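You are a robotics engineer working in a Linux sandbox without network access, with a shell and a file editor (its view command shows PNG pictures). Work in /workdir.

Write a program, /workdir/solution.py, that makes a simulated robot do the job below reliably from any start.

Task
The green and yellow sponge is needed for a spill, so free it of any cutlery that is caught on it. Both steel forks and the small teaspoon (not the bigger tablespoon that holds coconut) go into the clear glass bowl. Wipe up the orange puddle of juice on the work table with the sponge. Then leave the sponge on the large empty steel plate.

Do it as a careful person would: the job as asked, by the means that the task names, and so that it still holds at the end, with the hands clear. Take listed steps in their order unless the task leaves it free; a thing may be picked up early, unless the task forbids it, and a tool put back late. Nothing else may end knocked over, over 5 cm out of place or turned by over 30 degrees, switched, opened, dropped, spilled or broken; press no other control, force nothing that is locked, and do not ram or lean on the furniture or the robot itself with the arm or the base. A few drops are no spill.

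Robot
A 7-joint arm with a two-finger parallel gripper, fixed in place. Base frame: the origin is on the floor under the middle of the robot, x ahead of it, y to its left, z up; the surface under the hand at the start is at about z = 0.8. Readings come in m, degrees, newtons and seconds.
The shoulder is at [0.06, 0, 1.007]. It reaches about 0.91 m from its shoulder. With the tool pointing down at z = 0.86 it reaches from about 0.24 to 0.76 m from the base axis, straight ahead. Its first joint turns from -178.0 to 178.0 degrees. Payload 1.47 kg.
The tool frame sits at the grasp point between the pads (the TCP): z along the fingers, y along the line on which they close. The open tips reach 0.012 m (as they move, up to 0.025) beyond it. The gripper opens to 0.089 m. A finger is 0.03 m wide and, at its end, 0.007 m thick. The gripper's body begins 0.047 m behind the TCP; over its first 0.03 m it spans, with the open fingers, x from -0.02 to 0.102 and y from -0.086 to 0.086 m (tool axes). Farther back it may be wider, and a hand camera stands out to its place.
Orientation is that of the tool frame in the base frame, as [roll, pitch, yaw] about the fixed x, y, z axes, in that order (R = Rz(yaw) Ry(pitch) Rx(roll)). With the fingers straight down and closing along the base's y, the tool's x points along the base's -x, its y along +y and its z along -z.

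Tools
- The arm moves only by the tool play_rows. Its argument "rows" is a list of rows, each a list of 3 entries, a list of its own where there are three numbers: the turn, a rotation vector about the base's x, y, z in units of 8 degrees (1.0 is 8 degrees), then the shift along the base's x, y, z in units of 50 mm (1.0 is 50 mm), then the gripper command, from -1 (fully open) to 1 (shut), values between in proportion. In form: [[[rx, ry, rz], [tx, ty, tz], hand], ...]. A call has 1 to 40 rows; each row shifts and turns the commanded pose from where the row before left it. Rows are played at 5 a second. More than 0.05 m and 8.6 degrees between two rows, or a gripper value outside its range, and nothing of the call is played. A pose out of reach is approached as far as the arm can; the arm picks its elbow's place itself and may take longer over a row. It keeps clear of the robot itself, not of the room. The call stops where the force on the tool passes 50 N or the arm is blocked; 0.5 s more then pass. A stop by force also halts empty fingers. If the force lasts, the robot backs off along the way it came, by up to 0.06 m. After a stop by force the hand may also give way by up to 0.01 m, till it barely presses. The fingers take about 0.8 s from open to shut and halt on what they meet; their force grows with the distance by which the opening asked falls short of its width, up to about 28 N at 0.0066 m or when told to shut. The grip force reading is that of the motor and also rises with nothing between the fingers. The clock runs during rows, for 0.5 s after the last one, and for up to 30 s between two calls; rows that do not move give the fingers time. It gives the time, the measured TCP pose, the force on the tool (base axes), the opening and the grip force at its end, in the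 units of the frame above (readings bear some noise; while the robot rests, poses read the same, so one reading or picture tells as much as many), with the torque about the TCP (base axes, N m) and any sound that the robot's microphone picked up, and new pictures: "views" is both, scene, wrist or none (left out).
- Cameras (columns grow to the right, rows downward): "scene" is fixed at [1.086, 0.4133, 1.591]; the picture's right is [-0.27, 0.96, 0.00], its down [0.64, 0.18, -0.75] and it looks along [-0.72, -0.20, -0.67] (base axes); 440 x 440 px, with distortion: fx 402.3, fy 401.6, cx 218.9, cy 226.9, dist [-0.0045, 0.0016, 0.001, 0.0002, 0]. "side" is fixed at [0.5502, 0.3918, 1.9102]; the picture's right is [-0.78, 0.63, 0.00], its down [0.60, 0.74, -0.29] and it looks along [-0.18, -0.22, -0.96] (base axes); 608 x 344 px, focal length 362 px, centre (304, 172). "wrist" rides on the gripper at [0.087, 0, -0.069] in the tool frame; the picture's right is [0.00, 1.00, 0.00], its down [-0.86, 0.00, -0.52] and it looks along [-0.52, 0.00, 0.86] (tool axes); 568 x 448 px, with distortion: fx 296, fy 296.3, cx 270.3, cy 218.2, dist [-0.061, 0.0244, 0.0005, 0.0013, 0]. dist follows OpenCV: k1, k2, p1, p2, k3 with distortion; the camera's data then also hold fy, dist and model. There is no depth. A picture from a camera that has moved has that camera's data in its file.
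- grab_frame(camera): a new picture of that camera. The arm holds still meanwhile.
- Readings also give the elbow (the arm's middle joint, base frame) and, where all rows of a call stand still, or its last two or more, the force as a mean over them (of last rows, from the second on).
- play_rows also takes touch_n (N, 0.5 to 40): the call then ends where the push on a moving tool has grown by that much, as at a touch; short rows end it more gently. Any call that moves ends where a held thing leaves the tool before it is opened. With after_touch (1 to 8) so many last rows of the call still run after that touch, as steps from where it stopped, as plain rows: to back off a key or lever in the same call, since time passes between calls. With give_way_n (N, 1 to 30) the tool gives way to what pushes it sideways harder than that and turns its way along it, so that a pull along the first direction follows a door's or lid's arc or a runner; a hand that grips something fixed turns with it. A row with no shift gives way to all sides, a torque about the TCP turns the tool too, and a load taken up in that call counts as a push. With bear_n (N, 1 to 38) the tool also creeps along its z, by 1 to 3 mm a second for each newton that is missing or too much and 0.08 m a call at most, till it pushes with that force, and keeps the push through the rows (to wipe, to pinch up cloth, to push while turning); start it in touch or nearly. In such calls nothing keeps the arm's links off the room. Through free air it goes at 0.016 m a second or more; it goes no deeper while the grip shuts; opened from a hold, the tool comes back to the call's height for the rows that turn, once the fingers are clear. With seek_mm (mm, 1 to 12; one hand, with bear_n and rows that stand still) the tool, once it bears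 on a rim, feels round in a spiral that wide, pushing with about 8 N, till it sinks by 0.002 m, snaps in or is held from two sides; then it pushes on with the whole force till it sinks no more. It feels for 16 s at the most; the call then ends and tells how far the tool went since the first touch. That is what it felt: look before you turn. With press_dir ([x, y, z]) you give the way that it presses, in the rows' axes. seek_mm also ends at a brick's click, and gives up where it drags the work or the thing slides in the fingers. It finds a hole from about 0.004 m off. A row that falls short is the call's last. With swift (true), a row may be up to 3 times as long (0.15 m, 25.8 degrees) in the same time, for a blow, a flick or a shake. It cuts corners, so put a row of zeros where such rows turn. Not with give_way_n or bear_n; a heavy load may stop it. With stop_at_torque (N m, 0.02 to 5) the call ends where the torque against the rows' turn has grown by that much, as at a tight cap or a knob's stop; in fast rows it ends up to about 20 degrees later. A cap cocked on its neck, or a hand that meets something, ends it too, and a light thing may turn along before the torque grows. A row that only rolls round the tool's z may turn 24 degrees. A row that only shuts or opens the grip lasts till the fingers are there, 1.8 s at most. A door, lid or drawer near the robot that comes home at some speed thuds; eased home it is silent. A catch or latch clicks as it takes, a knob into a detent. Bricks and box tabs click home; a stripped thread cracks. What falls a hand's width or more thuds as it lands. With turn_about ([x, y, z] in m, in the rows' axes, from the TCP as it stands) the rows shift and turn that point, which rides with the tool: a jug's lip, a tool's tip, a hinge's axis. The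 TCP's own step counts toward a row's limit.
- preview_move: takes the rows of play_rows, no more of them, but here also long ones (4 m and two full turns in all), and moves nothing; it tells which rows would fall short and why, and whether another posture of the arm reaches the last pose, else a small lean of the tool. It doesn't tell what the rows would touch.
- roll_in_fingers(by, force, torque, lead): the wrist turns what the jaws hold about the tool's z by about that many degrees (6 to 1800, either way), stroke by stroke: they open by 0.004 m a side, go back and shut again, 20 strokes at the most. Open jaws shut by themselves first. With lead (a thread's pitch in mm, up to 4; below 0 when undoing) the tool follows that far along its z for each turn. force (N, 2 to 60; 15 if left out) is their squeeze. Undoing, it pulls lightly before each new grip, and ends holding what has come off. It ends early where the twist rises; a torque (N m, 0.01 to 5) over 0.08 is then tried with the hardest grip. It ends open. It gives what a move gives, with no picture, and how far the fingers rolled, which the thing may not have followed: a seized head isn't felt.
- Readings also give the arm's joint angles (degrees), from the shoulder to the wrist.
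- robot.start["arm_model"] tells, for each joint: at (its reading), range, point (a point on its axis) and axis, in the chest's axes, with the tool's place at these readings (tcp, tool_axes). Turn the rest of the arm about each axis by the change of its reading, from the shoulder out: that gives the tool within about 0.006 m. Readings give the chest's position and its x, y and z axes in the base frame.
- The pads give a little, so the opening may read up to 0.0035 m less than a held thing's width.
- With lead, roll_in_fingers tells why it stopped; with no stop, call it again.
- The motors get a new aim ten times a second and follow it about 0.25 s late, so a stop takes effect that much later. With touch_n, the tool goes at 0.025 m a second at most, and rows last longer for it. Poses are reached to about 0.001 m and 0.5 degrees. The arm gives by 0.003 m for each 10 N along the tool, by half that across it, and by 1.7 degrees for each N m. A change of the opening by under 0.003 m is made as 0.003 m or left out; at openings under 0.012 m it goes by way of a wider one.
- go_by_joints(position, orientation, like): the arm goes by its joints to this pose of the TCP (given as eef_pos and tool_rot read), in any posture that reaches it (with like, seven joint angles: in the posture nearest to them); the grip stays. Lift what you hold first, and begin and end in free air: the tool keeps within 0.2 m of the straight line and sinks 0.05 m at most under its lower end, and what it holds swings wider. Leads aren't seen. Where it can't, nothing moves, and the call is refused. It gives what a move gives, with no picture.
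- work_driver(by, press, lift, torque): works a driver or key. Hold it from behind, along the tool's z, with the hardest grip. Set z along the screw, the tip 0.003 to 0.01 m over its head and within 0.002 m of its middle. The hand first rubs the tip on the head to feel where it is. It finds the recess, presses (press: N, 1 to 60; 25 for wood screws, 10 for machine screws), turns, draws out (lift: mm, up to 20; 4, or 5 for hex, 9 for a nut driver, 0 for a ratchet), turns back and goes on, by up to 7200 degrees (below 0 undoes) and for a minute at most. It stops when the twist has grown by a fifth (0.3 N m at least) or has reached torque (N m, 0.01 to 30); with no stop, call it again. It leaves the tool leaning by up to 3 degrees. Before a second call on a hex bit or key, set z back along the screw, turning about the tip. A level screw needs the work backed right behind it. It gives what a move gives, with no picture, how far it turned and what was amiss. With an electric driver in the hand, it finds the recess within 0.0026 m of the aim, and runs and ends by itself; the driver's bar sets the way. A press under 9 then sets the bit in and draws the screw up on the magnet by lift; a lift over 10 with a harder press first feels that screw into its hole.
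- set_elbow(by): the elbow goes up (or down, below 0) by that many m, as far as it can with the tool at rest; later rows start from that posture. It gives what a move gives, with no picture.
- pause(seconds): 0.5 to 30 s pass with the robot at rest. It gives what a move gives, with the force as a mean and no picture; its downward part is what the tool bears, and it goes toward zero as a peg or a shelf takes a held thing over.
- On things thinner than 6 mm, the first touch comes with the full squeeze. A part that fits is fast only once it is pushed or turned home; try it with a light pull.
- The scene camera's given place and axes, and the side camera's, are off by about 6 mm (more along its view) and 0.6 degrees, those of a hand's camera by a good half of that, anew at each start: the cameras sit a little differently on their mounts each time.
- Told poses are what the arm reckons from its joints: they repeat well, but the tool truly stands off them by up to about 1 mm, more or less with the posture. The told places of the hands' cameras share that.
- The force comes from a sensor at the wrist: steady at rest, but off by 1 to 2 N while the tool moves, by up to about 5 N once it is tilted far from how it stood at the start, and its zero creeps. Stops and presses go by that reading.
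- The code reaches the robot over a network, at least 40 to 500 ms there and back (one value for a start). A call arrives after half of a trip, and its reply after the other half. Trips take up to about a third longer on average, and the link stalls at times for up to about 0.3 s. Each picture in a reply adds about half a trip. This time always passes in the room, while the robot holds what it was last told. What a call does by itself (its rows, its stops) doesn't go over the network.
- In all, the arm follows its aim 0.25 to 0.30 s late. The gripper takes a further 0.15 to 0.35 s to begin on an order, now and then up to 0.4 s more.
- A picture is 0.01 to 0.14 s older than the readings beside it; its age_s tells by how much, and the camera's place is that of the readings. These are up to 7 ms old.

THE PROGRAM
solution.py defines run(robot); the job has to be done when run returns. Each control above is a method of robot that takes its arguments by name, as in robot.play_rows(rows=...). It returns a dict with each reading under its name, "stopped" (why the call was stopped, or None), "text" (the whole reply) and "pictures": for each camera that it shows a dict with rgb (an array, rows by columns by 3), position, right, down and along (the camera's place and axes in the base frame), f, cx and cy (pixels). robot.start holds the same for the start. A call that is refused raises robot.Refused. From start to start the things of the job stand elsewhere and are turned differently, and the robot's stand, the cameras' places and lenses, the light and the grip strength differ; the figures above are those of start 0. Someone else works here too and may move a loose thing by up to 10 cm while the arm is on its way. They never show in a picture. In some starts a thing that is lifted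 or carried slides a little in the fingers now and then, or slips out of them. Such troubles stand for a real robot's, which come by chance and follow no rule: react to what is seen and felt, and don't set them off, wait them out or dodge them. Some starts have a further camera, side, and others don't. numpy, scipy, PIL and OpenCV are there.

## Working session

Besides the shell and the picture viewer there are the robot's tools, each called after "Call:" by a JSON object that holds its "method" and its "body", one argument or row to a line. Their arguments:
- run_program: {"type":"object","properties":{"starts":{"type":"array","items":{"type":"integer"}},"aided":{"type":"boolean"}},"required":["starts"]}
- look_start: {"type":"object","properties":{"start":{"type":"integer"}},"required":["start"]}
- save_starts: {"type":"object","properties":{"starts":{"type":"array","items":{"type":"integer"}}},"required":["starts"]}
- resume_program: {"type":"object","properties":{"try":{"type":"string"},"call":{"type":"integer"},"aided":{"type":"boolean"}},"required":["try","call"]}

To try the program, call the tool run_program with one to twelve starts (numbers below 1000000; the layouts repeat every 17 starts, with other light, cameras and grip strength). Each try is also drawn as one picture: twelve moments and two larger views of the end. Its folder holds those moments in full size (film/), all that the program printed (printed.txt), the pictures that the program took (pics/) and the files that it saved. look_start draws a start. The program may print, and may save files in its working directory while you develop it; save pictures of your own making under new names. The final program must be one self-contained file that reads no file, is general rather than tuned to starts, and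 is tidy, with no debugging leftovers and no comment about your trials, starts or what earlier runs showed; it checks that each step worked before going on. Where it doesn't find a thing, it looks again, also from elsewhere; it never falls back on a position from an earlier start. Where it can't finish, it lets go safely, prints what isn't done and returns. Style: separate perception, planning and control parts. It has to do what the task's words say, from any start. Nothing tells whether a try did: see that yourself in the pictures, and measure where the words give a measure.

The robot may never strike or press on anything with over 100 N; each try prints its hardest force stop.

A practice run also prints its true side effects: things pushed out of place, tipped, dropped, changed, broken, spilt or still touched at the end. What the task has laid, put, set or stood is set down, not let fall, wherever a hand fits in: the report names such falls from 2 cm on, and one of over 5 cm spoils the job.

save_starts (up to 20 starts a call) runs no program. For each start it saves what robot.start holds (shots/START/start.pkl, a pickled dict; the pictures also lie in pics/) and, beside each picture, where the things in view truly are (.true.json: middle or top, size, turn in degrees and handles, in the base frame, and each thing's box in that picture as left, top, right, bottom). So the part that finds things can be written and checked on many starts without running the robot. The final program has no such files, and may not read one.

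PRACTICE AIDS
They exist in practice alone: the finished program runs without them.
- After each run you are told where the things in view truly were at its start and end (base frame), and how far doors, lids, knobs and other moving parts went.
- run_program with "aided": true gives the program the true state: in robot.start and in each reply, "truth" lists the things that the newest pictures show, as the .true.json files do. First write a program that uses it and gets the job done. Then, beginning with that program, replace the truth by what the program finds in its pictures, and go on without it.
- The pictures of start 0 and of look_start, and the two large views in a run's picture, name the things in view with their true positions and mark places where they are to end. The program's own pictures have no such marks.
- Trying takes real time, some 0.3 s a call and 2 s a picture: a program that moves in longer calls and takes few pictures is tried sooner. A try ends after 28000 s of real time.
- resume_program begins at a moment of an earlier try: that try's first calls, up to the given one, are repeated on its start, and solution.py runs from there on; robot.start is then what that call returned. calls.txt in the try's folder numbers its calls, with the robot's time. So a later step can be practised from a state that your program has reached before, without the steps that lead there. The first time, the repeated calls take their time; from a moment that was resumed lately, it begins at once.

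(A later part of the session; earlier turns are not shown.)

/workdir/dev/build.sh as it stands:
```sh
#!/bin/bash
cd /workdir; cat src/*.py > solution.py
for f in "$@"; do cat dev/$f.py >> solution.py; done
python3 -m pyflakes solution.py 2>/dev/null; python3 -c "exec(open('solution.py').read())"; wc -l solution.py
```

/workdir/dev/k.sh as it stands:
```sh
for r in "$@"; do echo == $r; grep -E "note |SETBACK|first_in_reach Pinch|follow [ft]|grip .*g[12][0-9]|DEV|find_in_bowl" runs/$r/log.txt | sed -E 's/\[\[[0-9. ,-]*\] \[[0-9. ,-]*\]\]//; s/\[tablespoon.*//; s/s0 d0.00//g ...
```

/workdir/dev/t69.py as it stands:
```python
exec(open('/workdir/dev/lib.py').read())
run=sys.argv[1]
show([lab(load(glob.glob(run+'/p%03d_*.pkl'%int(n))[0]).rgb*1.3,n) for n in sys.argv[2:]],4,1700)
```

Call:
{"method": "run_program", "body": {
  "starts": [41015,41016,41017,41018,41019,41020]
}}

```text
start 41015: the program ran to its end; ended at 348 s after 135 calls; force stops 0; side effects: sponge was laid on the spill, not wiped over it; picture: runs/035_start41015/film.png
truly, at the start (base frame, m): fork middle [0.329, 0.297, 0.838], turned -45.0 degrees; glass mixing bowl middle [0.621, 0.054, 0.844], turned 176.0 degrees; teaspoon middle [0.305, 0.268, 0.838], turned -45.0 degrees; fork middle [0.495, 0.447, 0.811], turned 30.0 degrees; sponge middle [0.311, 0.283, 0.816]; draining plate middle [0.202, 0.605, 0.809], turned -134.0 degrees
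truly, at the end (base frame, m): fork middle [0.659, 0.059, 0.859], turned -174.0 degrees; glass mixing bowl middle [0.621, 0.054, 0.844], turned 176.0 degrees; teaspoon middle [0.593, 0.041, 0.838], turned -19.0 degrees; fork middle [0.495, 0.447, 0.811], turned 30.0 degrees; sponge middle [0.307, 0.289, 0.816]; draining plate middle [0.202, 0.605, 0.809], turned -134.0 degrees; coconut slice middle [0.709, 0.245, 0.806], turned -56.0 degrees; tablespoon middle [0.753, 0.195, 0.809], turned -56.0 degrees; coconut slice middle [0.72, 0.241, 0.811], turned -57.0 degrees; coconut slice middle [0.728, 0.248, 0.808], turned -56.0 degrees; lid latch middle [0.578, 0.416, 0.904], slid to 0.0 (shut 0.0, open 0.009); grinder jar middle [0.63, 0.364, 0.856], turned -45.0 degrees; jar spindle middle [0.646, 0.347, 0.831], turned to -0.0 degrees (shut 0.0, open 360.0)
truly, parts that move: kitchen scale tare button slides from 0 (shut) to 2 (open) mm: -0 at the start, -0 to -0 on the way, -0 at the end; pulse button slides from 0 (shut) to 4 (open) mm: -0 at the start, -0 to -0 on the way, -0 at the end; speed dial turns from 0 (shut) to 135 (open) degrees: 0 at the start, 0 to 0 on the way, 0 at the end; drive coupler turns from 0 (shut) to 360 (open) degrees: -0 at the start, -0 to -0 on the way, -0 at the end; lid latch slides from 0 (shut) to 9 (open) mm: 0 at the start, 0 to 0 on the way, 0 at the end; jar spindle turns from 0 (shut) to 360 (open) degrees: -0 at the start, -0 to -0 on the way, -0 at the end
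setback t=97 pic11: what the hand held has slipped out
setback t=258 pic23: what the hand held has slipped out
two done

start 41016: the program ran to its end; ended at 447 s after 163 calls; force stops 0; side effects: sponge was laid on the spill, not wiped over it; picture: runs/035_start41016/film.png
truly, at the start (base frame, m): fork middle [0.329, 0.297, 0.838], turned -45.0 degrees; glass mixing bowl middle [0.629, -0.039, 0.844], turned -71.0 degrees; teaspoon middle [0.304, 0.268, 0.838], turned -45.0 degrees; fork middle [0.432, 0.448, 0.811], turned 119.0 degrees; sponge middle [0.311, 0.283, 0.816]; draining plate middle [0.276, 0.669, 0.809], turned -44.0 degrees; kitchen scale tare button middle [0.078, 0.723, 0.819], slid to -0.0 (shut 0.0, open 0.002)
truly, at the end (base frame, m): fork middle [0.654, -0.058, 0.864], turned 130.0 degrees; glass mixing bowl middle [0.629, -0.039, 0.844], turned -71.0 degrees; teaspoon middle [0.647, -0.042, 0.834], turned 169.0 degrees; fork middle [0.432, 0.448, 0.811], turned 119.0 degrees; sponge middle [0.281, 0.273, 0.816]; draining plate middle [0.276, 0.669, 0.809], turned -44.0 degrees; tablespoon middle [0.753, 0.195, 0.809], turned -56.0 degrees
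truly, parts that move: kitchen scale tare button slides from 0 (shut) to 2 (open) mm: -0 at the start, -0 to -0 on the way, -0 at the end; pulse button slides from 0 (shut) to 4 (open) mm: -0 at the start, -0 to -0 on the way, -0 at the end; speed dial turns from 0 (shut) to 135 (open) degrees: 0 at the start, 0 to 0 on the way, 0 at the end; drive coupler turns from 0 (shut) to 360 (open) degrees: -0 at the start, -0 to -0 on the way, -0 at the end; lid latch slides from 0 (shut) to 9 (open) mm: 0 at the start, 0 to 0 on the way, 0 at the end; jar spindle turns from 0 (shut) to 360 (open) degrees: -0 at the start, -0 to -0 on the way, -0 at the end
setback t=97 pic11: what the hand held has slipped out
setback t=175 pic16: what the hand held has slipped out
setback t=314 pic28: room had to be made for taking the fork
setback t=414 pic36: what the hand held has slipped out
two done

start 41017: the program ran to its end; ended at 352 s after 136 calls; force stops 0; side effects: sponge was laid on the spill, not wiped over it; picture: runs/035_start41017/film.png
truly, at the start (base frame, m): fork middle [0.329, 0.297, 0.838], turned -45.0 degrees; glass mixing bowl middle [0.452, 0.049, 0.844], turned 65.0 degrees; teaspoon middle [0.304, 0.268, 0.838], turned -45.0 degrees; fork middle [0.393, 0.413, 0.811], turned -48.0 degrees; sponge middle [0.311, 0.283, 0.816]; draining plate middle [0.25, 0.668, 0.809], turned 128.0 degrees
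truly, at the end (base frame, m): fork middle [0.49, 0.057, 0.859], turned -172.0 degrees; glass mixing bowl middle [0.452, 0.049, 0.844], turned 65.0 degrees; teaspoon middle [0.441, 0.066, 0.834], turned -74.0 degrees; fork middle [0.393, 0.413, 0.811], turned -48.0 degrees; sponge middle [0.308, 0.279, 0.816]; draining plate middle [0.25, 0.668, 0.809], turned 128.0 degrees
truly, parts that move: kitchen scale tare button slides from 0 (shut) to 2 (open) mm: -0 at the start, -0 to -0 on the way, -0 at the end; speed dial turns from 0 (shut) to 135 (open) degrees: 0 at the start, 0 to 0 on the way, 0 at the end; lid latch slides from 0 (shut) to 9 (open) mm: 0 at the start, 0 to 0 on the way, 0 at the end; drive coupler turns from 0 (shut) to 360 (open) degrees: -0 at the start, -0 to -0 on the way, -0 at the end; pulse button slides from 0 (shut) to 4 (open) mm: -0 at the start, -0 to -0 on the way, -0 at the end; jar spindle turns from 0 (shut) to 360 (open) degrees: -0 at the start, -0 to -0 on the way, -0 at the end
setback t=96 pic11: what the hand held has slipped out
setback t=259 pic24: what the hand held has slipped out
two done

start 41018: the program ran to its end; ended at 774 s after 258 calls; force stops 0; side effects: sponge was laid on the spill, not wiped over it; picture: runs/035_start41018/film.png
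truly, at the start (base frame, m): fork middle [0.393, -0.023, 0.838], turned -90.0 degrees; glass mixing bowl middle [0.309, -0.444, 0.844], turned -128.0 degrees; teaspoon middle [0.355, -0.026, 0.838], turned -90.0 degrees; fork middle [0.502, 0.027, 0.811], turned 83.0 degrees; sponge middle [0.37, -0.02, 0.816]; draining plate middle [0.57, 0.25, 0.809], turned -90.0 degrees; lid latch middle [0.653, -0.115, 0.904], slid to 0.0 (shut 0.0, open 0.009); grinder jar middle [0.652, -0.188, 0.856], turned -90.0 degrees; jar spindle middle [0.652, -0.211, 0.831], turned to -0.0 degrees (shut 0.0, open 360.0); coconut slice middle [0.624, -0.328, 0.806], turned -101.0 degrees; coconut slice middle [0.629, -0.339, 0.811], turned -102.0 degrees; coconut slice middle [0.64, -0.34, 0.808], turned -101.0 degrees; tablespoon middle [0.621, -0.395, 0.809], turned -101.0 degrees
truly, at the end (base frame, m): fork middle [0.315, -0.482, 0.858], turned 99.0 degrees; glass mixing bowl middle [0.309, -0.444, 0.844], turned -128.0 degrees; teaspoon middle [0.291, -0.421, 0.839], turned -100.0 degrees; fork middle [0.502, 0.027, 0.811], turned 83.0 degrees; sponge middle [0.372, -0.02, 0.816]; draining plate middle [0.57, 0.25, 0.809], turned -90.0 degrees
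truly, parts that move: lid latch slides from 0 (shut) to 9 (open) mm: 0 at the start, 0 to 0 on the way, 0 at the end; jar spindle turns from 0 (shut) to 360 (open) degrees: -0 at the start, -0 to -0 on the way, -0 at the end; pulse button slides from 0 (shut) to 4 (open) mm: -0 at the start, -0 to -0 on the way, -0 at the end; speed dial turns from 0 (shut) to 135 (open) degrees: 0 at the start, 0 to 0 on the way, 0 at the end; drive coupler turns from 0 (shut) to 360 (open) degrees: -0 at the start, -0 to -0 on the way, -0 at the end; kitchen scale tare button slides from 0 (shut) to 2 (open) mm: -0 at the start, -0 to -0 on the way, -0 at the end
setback t=98 pic11: what the hand held has slipped out
setback t=286 pic26: the fingers missed the fork
setback t=369 pic33: the fingers missed the teaspoon
setback t=439 pic38: the fingers missed the fork
setback t=527 pic45: what the hand held has slipped out
setback t=662 pic55: the teaspoon is not where it was
two done

start 41019: the program ran to its end; ended at 605 s after 219 calls; force stops 0; side effects: sponge was laid on the spill, not wiped over it; picture: runs/035_start41019/film.png
truly, at the start (base frame, m): fork middle [0.329, 0.297, 0.838], turned -45.0 degrees; glass mixing bowl middle [0.509, 0.013, 0.844], turned 40.0 degrees; teaspoon middle [0.305, 0.268, 0.838], turned -45.0 degrees; fork middle [0.429, 0.33, 0.811], turned 111.0 degrees; sponge middle [0.311, 0.283, 0.816]; draining plate middle [0.246, 0.59, 0.809], turned -150.0 degrees
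truly, at the end (base frame, m): fork middle [0.547, 0.019, 0.859], turned -172.0 degrees; glass mixing bowl middle [0.509, 0.013, 0.844], turned 40.0 degrees; teaspoon middle [0.488, 0.026, 0.837], turned -69.0 degrees; fork middle [0.435, 0.333, 0.811], turned 111.0 degrees; sponge middle [0.31, 0.281, 0.816]; draining plate middle [0.246, 0.59, 0.809], turned -150.0 degrees
truly, parts that move: lid latch slides from 0 (shut) to 9 (open) mm: 0 at the start, 0 to 0 on the way, 0 at the end; jar spindle turns from 0 (shut) to 360 (open) degrees: -0 at the start, -0 to -0 on the way, -0 at the end; pulse button slides from 0 (shut) to 4 (open) mm: -0 at the start, -0 to -0 on the way, -0 at the end; speed dial turns from 0 (shut) to 135 (open) degrees: 0 at the start, 0 to 0 on the way, 0 at the end; kitchen scale tare button slides from 0 (shut) to 2 (open) mm: -0 at the start, -0 to -0 on the way, -0 at the end
setback t=100 pic11: what the hand held has slipped out
setback t=181 pic15: what the hand held has slipped out
setback t=337 pic27: what the hand held has slipped out
setback t=421 pic33: what the hand held has slipped out
setback t=490 pic38: what the hand held has slipped out
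two done

start 41020: the program ran to its end; ended at 362 s after 138 calls; force stops 0; side effects: sponge was laid on the spill, not wiped over it; picture: runs/035_start41020/film.png
truly, at the start (base frame, m): fork middle [0.293, 0.333, 0.838], turned -45.0 degrees; glass mixing bowl middle [0.617, 0.024, 0.844], turned 74.0 degrees; teaspoon middle [0.269, 0.303, 0.838], turned -45.0 degrees; fork middle [0.364, 0.47, 0.811], turned 62.0 degrees; sponge middle [0.276, 0.318, 0.816]; draining plate middle [0.184, 0.667, 0.809], turned 141.0 degrees
truly, at the end (base frame, m): fork middle [0.654, 0.014, 0.858], turned 164.0 degrees; glass mixing bowl middle [0.617, 0.024, 0.844], turned 74.0 degrees; teaspoon middle [0.616, 0.045, 0.834], turned -112.0 degrees; fork middle [0.364, 0.47, 0.811], turned 62.0 degrees; sponge middle [0.278, 0.327, 0.816]; draining plate middle [0.184, 0.667, 0.809], turned 141.0 degrees; dough ball middle [0.859, -0.004, 0.816]; tablespoon middle [0.718, 0.231, 0.809], turned -56.0 degrees; dough ball middle [0.909, -0.061, 0.816]; small steel plate middle [0.902, -0.017, 0.809], turned -45.0 degrees; coconut slice middle [0.684, 0.277, 0.811], turned -57.0 degrees; coconut slice middle [0.673, 0.28, 0.806], turned -56.0 degrees; dough ball middle [0.93, 0.01, 0.817]; coconut slice middle [0.692, 0.284, 0.808], turned -55.0 degrees
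truly, parts that move: kitchen scale tare button slides from 0 (shut) to 2 (open) mm: -0 at the start, -0 to -0 on the way, -0 at the end; speed dial turns from 0 (shut) to 135 (open) degrees: 0 at the start, 0 to 0 on the way, 0 at the end; drive coupler turns from 0 (shut) to 360 (open) degrees: -0 at the start, -0 to -0 on the way, -0 at the end; lid latch slides from 0 (shut) to 9 (open) mm: 0 at the start, 0 to 0 on the way, 0 at the end; pulse button slides from 0 (shut) to 4 (open) mm: -0 at the start, -0 to -0 on the way, -0 at the end; jar spindle turns from 0 (shut) to 360 (open) degrees: -0 at the start, -0 to -0 on the way, -0 at the end
setback t=94 pic11: what the hand held has slipped out
setback t=252 pic23: what the hand held has slipped out
two done
```

```bash
cd /workdir && bash dev/k.sh 035_start41018 | cut -c1-180; grep -E "find_sponge" runs/035_start41018/log.txt | cut -c1-100
```

```text
== 035_start41018
  29.4 note   [fork(0.69 [0.503, 0.029, 0.8] 83) fork(0.62 [0.392, -0.024, 0.828] -90) teaspoon(0.65 [0.355, -0.027, 0.828] -89)] 
  66.7 first_in_reach Pinch(along=-0.003, turn=180, pitch=0, roll=0) 
  74.5 follow fork(0.77 [0.393, -0.023, 0.828] -90 o0) 
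  80.3 follow fork(0.55 [0.393, -0.022, 0.828] -89 o0) 
  89.7 grip  Pose([0.392, -0.02, 0.858] h91 p0 r-0) w0.0083 g27.7
  97.5 DEV SLIP Pose([0.356, -0.015, 0.916] h106 p-10 r0)
  98.4 SETBACK what the hand held has slipped out Pose([0.356, -0.015, 0.916] h106 p-10 r0) w0.0000 g22.7
 119.0 note   [] 
 163.3 note   [] 
 227.3 note   [fork(0.67 [0.503, 0.028, 0.8] 83) fork(0.38 [0.387, -0.036, 0.828] -83)] 
 263.4 first_in_reach Pinch(along=-0.003, turn=180, pitch=0, roll=0) 
 270.9 follow fork(0.57 [0.387, -0.035, 0.828] -84 o0) 
 276.6 follow fork(0.42 [0.387, -0.032, 0.828] -84 o0) 
 284.1 grip  Pose([0.387, -0.03, 0.868] h96 p-0 r0) w0.0000 g22.7
 285.9 SETBACK the fingers missed the fork Pose([0.387, -0.03, 0.868] h96 p-0 r0) w0.0169 g0.1
 307.2 note   [fork(0.60 [0.39, -0.037, 0.828] -89) fork(0.56 [0.498, 0.028, 0.8] 78)s11 d0.08 teaspoon(0.55 [0.375, -0.032, 0.828] -90)] 
 341.9 first_in_reach Pinch(along=-0.03, turn=180, pitch=-22, roll=-17) 
 351.1 follow teaspoon(0.42 [0.376, -0.034, 0.828] -92 o0) 
 356.9 follow teaspoon(0.48 [0.376, -0.035, 0.828] -90 o0) 
 367.2 grip  Pose([0.367, 0.008, 0.862] h90 p-22 r-17) w0.0000 g22.8
 368.8 SETBACK the fingers missed the teaspoon Pose([0.367, 0.008, 0.862] h90 p-22 r-17) w0.0169 g0.0
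 389.4 note   [fork(0.56 [0.391, -0.036, 0.828] -90)] 
 416.4 first_in_reach Pinch(along=-0.016, turn=180, pitch=0, roll=0) 
 424.1 follow fork(0.53 [0.391, -0.035, 0.828] -88 o0) 
 429.9 follow fork(0.41 [0.391, -0.036, 0.828] -89 o0) 
 437.8 grip  Pose([0.391, -0.021, 0.867] h91 p-0 r0) w0.0000 g23.0
 439.4 SETBACK the fingers missed the fork Pose([0.391, -0.021, 0.867] h91 p-0 r0) w0.0169 g0.0
 458.8 note   [fork(0.61 [0.392, -0.035, 0.828] -90) fork(0.58 [0.503, 0.03, 0.8] 82) teaspoon(0.56 [0.377, -0.032, 0.828] -88)] 
 493.4 first_in_reach Pinch(along=-0.003, turn=180, pitch=22, roll=-9) 
 501.5 follow teaspoon(0.61 [0.378, -0.033, 0.828] -88 o0) 
 507.2 follow teaspoon(0.57 [0.377, -0.032, 0.828] -90 o0) 
 516.9 grip  Pose([0.373, -0.04, 0.863] h91 p22 r-9) w0.0061 g27.4
 526.0 DEV SLIP Pose([0.376, -0.059, 0.918] h44 p16 r-9)
 527.0 SETBACK what the hand held has slipped out Pose([0.376, -0.059, 0.918] h44 p16 r-9) w0.0000 g22.6
 545.1 note   [fork(0.79 [0.396, -0.054, 0.8] -89)s20 d0.08 teaspoon(0.78 [0.405, -0.11, 0.8] 173)] 
 584.6 first_in_reach Pinch(along=-0.03, turn=180, pitch=0, roll=0) 
 593.2 follow fork(0.61 [0.396, -0.055, 0.8] -88)s20 d0.08 
 609.9 grip  Pose([0.395, -0.025, 0.858] h92 p-0 r0) w0.0097 g27.6
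 644.1 find_in_bowl fork(0.50 [0.314, -0.481, 0.852] 100)s30 d0.00 
 662.1 SETBACK the teaspoon is not where it was Pose([0.331, -0.177, 1.036] h42 p31 r0) w0.0220 g0.0
 676.5 note   [teaspoon(0.94 [0.363, -0.149, 0.8] 124) fork(0.61 [0.503, 0.028, 0.8] 82)] 
 700.9 first_in_reach Pinch(along=-0.003, turn=180, pitch=0, roll=0) 
 709.7 follow teaspoon(0.94 [0.362, -0.148, 0.8] 124 o0) 
 715.4 follow teaspoon(0.60 [0.36, -0.15, 0.8] 126 o0) 
 725.5 grip  Pose([0.362, -0.152, 0.827] h-54 p0 r0) w0.0068 g27.5
 756.4 find_in_bowl None 
 773.3 find_in_bowl None 
 773.3 find_in_bowl teaspoon(0.69 [0.296, -0.397, 0.826] -107)s-25 d0.00 
   0.0 find_sponge Sponge([0.359, -0.006, 0.832] 90 0.69) 
  29.4 find_sponge Sponge([0.37, -0.016, 0.832] 86 0.72) 
 119.0 find_sponge Sponge([0.371, -0.02, 0.832] 92 0.64) 
 163.3 find_sponge Sponge([0.371, -0.02, 0.832] 92 0.64) 
 227.3 find_sponge Sponge([0.372, -0.018, 0.832] 92 0.64) 
 307.2 find_sponge Sponge([0.371, -0.02, 0.832] 88 0.67) 
 389.4 find_sponge Sponge([0.37, -0.02, 0.832] 90 0.69) 
 458.8 find_sponge Sponge([0.371, -0.02, 0.832] 92 0.70) 
 545.1 find_sponge Sponge([0.371, -0.024, 0.832] 92 0.94) 
 676.5 find_sponge Sponge([0.373, -0.022, 0.832] 88 1.00) 
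```

```bash
cd /workdir && python3 dev/t69.py runs/035_start41018 14 26 29 33 34 38 41 44; ls runs/035_start41018/*.pkl | sed 's#runs/035_start41018/##; s/.pkl//' | tr '\n' ' '
```

```text
p001_survey p002_survey p003_survey p004_survey p005_survey p006_survey p007_survey p008_survey p009_pickup p010_follow p011_follow p012_lookaround p013_lookaround p014_lookaround p015_lookaround p016_survey p017_survey p018_survey p019_survey p020_survey p021_survey p022_survey p023_survey p024_pickup p025_follow p026_follow p027_lookaround p028_lookaround p029_pickup p030_pickup p031_pickup p032_follow p033_follow p034_lookaround p035_lookaround p036_pickup p037_follow p038_follow p039_lookaround p040_lookaround p041_pickup p042_pickup p043_pickup p044_follow p045_follow p046_lookaround p047_lookaround p048_pickup p049_pickup p050_pickup p051_follow p052_dishshift p053_dishshift p054_checkbowl p055_pickup p056_lookaround p057_lookaround p058_pickup p059_follow p060_follow p061_dishshift p062_dishshift p063_checkbowl p064_checkbowl p065_checkbowl 
```

View /workdir/dev/g.png

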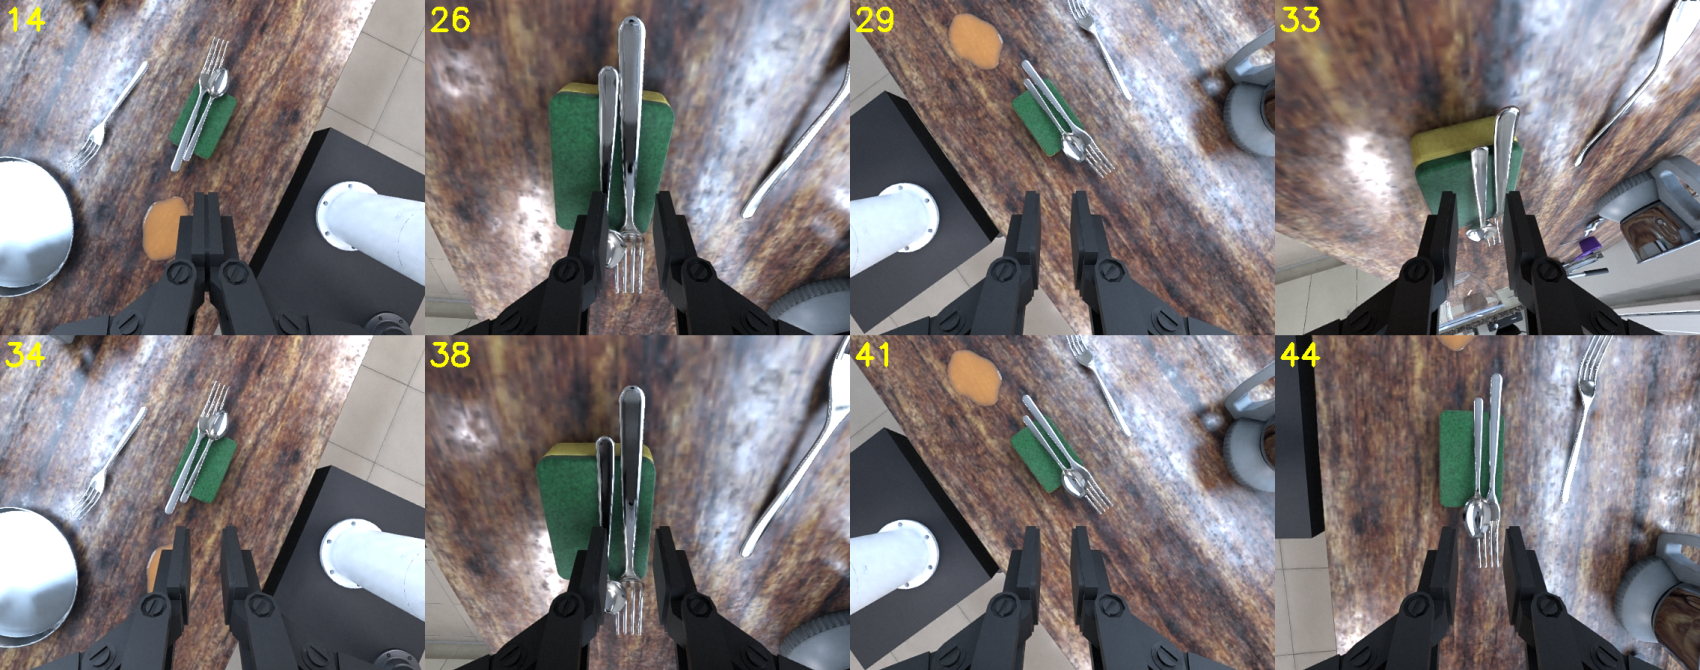

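```bash
cd /workdir && dev/build.sh && cmp solution.py dev/final_v3.py && echo same; grep -nE "#" solution.py | grep -v "# ====" ; grep -nE "open\(|pickle|print\(|truth|np\.load|np\.save|imwrite" solution.py; python3 -m pyflakes solution.py; cat src/b_view.py
```

```text
1852 solution.py
same
17:# Models: geometry and the hand
127:# Models: the things
134:    doubt: float = 0.0      # how much better than usual it must fit to be believed
288:# Perception: cameras
488:# Perception: things known by their outline
707:# Perception: things known by their colour
805:# Perception: what stands in the hand's way
884:# Perception: what is known of the table
995:# Planning
1003:LEAST_BOWL_PITCH = 9.0      # keeps the camera high enough above the rim to see it
1290:# Control
1453:# The job
1469:        self.focus = None           # where the last step went on, to be looked at after a setback
1470:        self.taken_at = None        # the pose at which the held thing was taken
1472:        self.spill = None           # the puddle before the first wipe
1475:    # ---- looking ----
1553:    # ---- cutlery ----
1619:        if not piece.outline.slope:     # a propped piece points at the camera from here
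1694:    # ---- sponge ----
1791:    # ---- setbacks ----
1852:            print(f"Not done: {aim} ({trouble}).")

# ======================================================================================
# Perception: cameras
# ======================================================================================

class Grid:
    """A level raster: columns along the bearing yaw, rows to the left of it."""

    def __init__(self, centre, size, cell, yaw=0.0):
        self.cell, self.yaw = cell, yaw
        self.axes = level_axes(yaw)[:2, :2]
        columns, rows = (int(round(s / cell)) | 1 for s in size)
        self.shape = (rows, columns)
        self.origin = np.asarray(centre)[:2] - np.array([columns // 2, rows // 2]) * cell @ self.axes

    def to_world(self, cells):
        return self.origin + np.asarray(cells, float) * self.cell @ self.axes

    def to_cells(self, points):
        return (np.asarray(points)[..., :2] - self.origin) @ self.axes.T / self.cell

    def value_at(self, layer, point):
        return sample(layer.astype(np.float32), self.to_cells(point))

    def points(self, z):
        rows, columns = np.indices(self.shape)
        return np.dstack([self.to_world(np.dstack([columns, rows])), np.broadcast_to(z, self.shape)])


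def sample(image, pixels, outside=0):
    """Interpolated values of an image at (column, row) places of any array shape."""
    pixels = np.asarray(pixels, np.float32)
    flat = pixels.reshape(-1, 2)
    padded = np.zeros((-(-len(flat) // 1024) * 1024, 2), np.float32)
    padded[:len(flat)] = flat
    values = cv2.remap(image, padded.reshape(-1, 1024, 2), None, cv2.INTER_LINEAR, borderValue=(outside,) * 4)
    return values.reshape(len(padded), -1)[:len(flat)].reshape(pixels.shape[:-1] + image.shape[2:])


def blur(image, sigma):
    return cv2.GaussianBlur(image, (0, 0), sigma)


def morph(image, operation, radius):
    """A morphological operation with a disc of this radius in cells."""
    disc = cv2.getStructuringElement(cv2.MORPH_ELLIPSE, (2 * int(round(radius)) + 1,) * 2)
    if image.dtype == bool:
        return cv2.morphologyEx(image.astype(np.uint8), operation, disc) > 0
    return cv2.morphologyEx(image, operation, disc)


def hull(cells):
    """The convex hull of the marked cells."""
    filled = np.zeros(cells.shape, np.uint8)
    if cells.any():
        cv2.fillConvexPoly(filled, cv2.convexHull(cv2.findNonZero(cells.astype(np.uint8))), 1)
    return filled > 0


class View:
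    """One picture with its camera; for the hand camera, tool is (pose, opening, points of what is held)."""

    def __init__(self, picture, tool=None, mounting=None):
        self.rgb = np.ascontiguousarray(picture["rgb"], np.float32)
        self.told_place = np.array(picture["position"], float)
        self.told_axes = np.array([picture["right"], picture["down"], picture["along"]], float)
        self.focal = np.array([picture["f"], picture.get("fy", picture["f"])], float)
        self.centre = np.array([picture["cx"], picture["cy"]], float)
        self.lens = np.array(picture.get("dist", np.zeros(5)), float)
        self.tool = tool
        self.remount(np.zeros(6) if mounting is None else mounting)
        self.mask_hand()

    def remount(self, error):
        """Correct the camera by its mounting error: a shift and a small turn in its own axes."""
        self.place = self.told_place + error[:3] @ self.told_axes
        self.axes = Rotation.from_rotvec(error[3:]).as_matrix().T @ self.told_axes

    def mask_hand(self):
        """Mark the pixels that show the room and not the fingers or what they hold."""
        hand = np.zeros(self.rgb.shape[:2], np.uint8)
        if self.tool is not None:
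            pose, width, held = self.tool
            fingers = [finger_tiers(width, side) for side in (-1, 1)]
            parts = [np.vstack(pair) for tiers in fingers for pair in zip(tiers, tiers[1:])]
            for part in parts + ([] if held is None else [held]):
                cv2.fillConvexPoly(hand, cv2.convexHull(self.project(pose.to_base(part)).astype(np.int32)), 1)
            hand[int(0.92 * len(hand)):] = 1
        self.usable = 1 - cv2.dilate(hand, np.ones((15, 15), np.uint8)).astype(np.float32)
        self.usable[:2] = self.usable[-2:] = self.usable[:, :2] = self.usable[:, -2:] = 0

    def project(self, points):
        local = (np.asarray(points, float) - self.place) @ self.axes.T
        depth = np.maximum(local[..., 2], 1e-3)
        x, y = np.clip(local[..., 0] / depth, -1.8, 1.8), np.clip(local[..., 1] / depth, -1.8, 1.8)
        k1, k2, p1, p2, k3 = self.lens
        r2 = x * x + y * y
        gain = 1 + r2 * (k1 + r2 * (k2 + r2 * k3))
        bent = [x * gain + 2 * p1 * x * y + p2 * (r2 + 2 * x * x), y * gain + p1 * (r2 + 2 * y * y) + 2 * p2 * x * y]
        return np.stack(bent, -1) * self.focal + self.centre

    def rays(self, pixels):
        """Directions through these pixels, in the camera's axes."""
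        matrix = np.array([[self.focal[0], 0, self.centre[0]], [0, self.focal[1], self.centre[1]], [0, 0, 1]])
        flat = cv2.undistortPoints(np.asarray(pixels, float).reshape(-1, 1, 2), matrix, self.lens).reshape(-1, 2)
        return np.column_stack([flat, np.ones(len(flat))])

    def meet(self, rays, z):
        """Where these rays meet the level plane at height z."""
        directions = rays @ self.axes
        return self.place + directions * (z - self.place[2]) / np.minimum(directions[:, 2:], -1e-3)

    def from_above(self, grid, z):
        """The picture redrawn on the grid at height z, and where it is valid."""
        pixels = self.project(grid.points(z)).astype(np.float32)
        return (cv2.remap(self.rgb, pixels, None, cv2.INTER_LINEAR, borderMode=cv2.BORDER_REPLICATE),
                cv2.remap(self.usable, pixels, None, cv2.INTER_LINEAR) > 0.99)

    def sees(self, points):
        return sample(self.usable, self.project(points)) > 0.99


def fuse(views, grid, z, feature, layers):
    """Mean over the views of a feature of the plane at height z; steep views count most."""
    total = np.zeros((layers, *grid.shape), np.float32)
    weights = np.zeros(grid.shape, np.float32)
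    points = grid.points(z)
    for view in views:
        rgb, valid = view.from_above(grid, z)
        if valid.any():
            x, y, width, height = cv2.boundingRect(valid.astype(np.uint8))
            part = np.s_[y:y + height, x:x + width]
            steepness = (view.place[2] - z) / np.linalg.norm(points[part] - view.place, axis=2)
            weight = (valid[part] * steepness ** 4).astype(np.float32)
            total[(slice(None), *part)] += weight * feature(rgb[part])
            weights[part] += weight
    return total / np.maximum(weights, 1e-6)


def grain(rgb, fine=0.8, coarse=4.0):
    """The fine texture of a picture, free of slow changes of light."""
    grey = rgb.mean(2)
    return blur(grey, fine) - blur(grey, coarse)


def table_matches(first, second, grid, half=12, search=9):
    """Pairs of places at which two maps of the table show the same bits of wood grain."""
    (a, a_valid), (b, b_valid) = first, second
    reach = half + search
    shared = cv2.erode((a_valid & b_valid).astype(np.uint8), np.ones((2 * reach + 1,) * 2, np.uint8),
                       borderValue=0)
    pairs = []
    for row, column in np.argwhere(shared[::20, ::20]) * 20:
        fit = cv2.matchTemplate(b[row - reach:row + reach + 1, column - reach:column + reach + 1],
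                                a[row - half:row + half + 1, column - half:column + half + 1], cv2.TM_CCOEFF_NORMED)
        _, best, _, (u, v) = cv2.minMaxLoc(fit)
        if best > 0.7 and 0 < u < 2 * search and 0 < v < 2 * search:
            du = 0.5 * (fit[v, u + 1] - fit[v, u - 1]) / max(2 * best - fit[v, u + 1] - fit[v, u - 1], 1e-6)
            dv = 0.5 * (fit[v + 1, u] - fit[v - 1, u]) / max(2 * best - fit[v + 1, u] - fit[v - 1, u], 1e-6)
            pairs.append([(column, row), (column + u - search + du, row + v - search + dv)])
    return grid.to_world(np.reshape(pairs, (-1, 2, 2)))


def table_ties(views, grid):
    """For each two views that overlap: their numbers and their matching places."""
    maps = [(grain(rgb), valid) for rgb, valid in (view.from_above(grid, TABLE_Z) for view in views)]
    ties = [(i, j, table_matches(maps[i], maps[j], grid)) for i, j in itertools.combinations(range(len(views)), 2)]
    return [(i, j, pairs) for i, j, pairs in ties if len(pairs) >= 8]


def align(views, grid):
    """Shift each view by the millimetre or two that it disagrees with the others about the table's grain."""
    ties, own = table_ties(views, grid), np.eye(len(views))
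    if ties:
        gaps = [np.median(pairs[:, 1] - pairs[:, 0], axis=0) for _, _, pairs in ties]
        shifts = np.linalg.lstsq([own[i] - own[j] for i, j, _ in ties], gaps, rcond=1e-6)[0]
        for view, shift in zip(views, shifts):
            view.place = view.place + (*shift, 0.0)


def calibrate(views, grid):
    """Mounting error of the hand camera, such that all views agree about the table's grain."""
    ties = []
    for i, j, pairs in table_ties(views, grid):
        points = np.dstack([pairs, np.full((len(pairs), 2), TABLE_Z)])
        ties.append([(view, view.rays(view.project(points[:, k]))) for k, view in enumerate((views[i], views[j]))])
    spread = np.array([0.003] * 3 + [0.006] * 3)

    def misfit(scaled):
        for view in views:
            view.remount(scaled * spread)
        gaps = [(a.meet(a_rays, TABLE_Z) - b.meet(b_rays, TABLE_Z))[:, :2].ravel() for (a, a_rays), (b, b_rays) in ties]
        return np.concatenate([gap / 0.001 for gap in gaps] + [scaled])

    error = optimize.least_squares(misfit, np.zeros(6), loss="soft_l1").x * spread
    for view in views:
        view.remount(error)
        view.mask_hand()
    return error
python3.13: No module named pyflakes
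```

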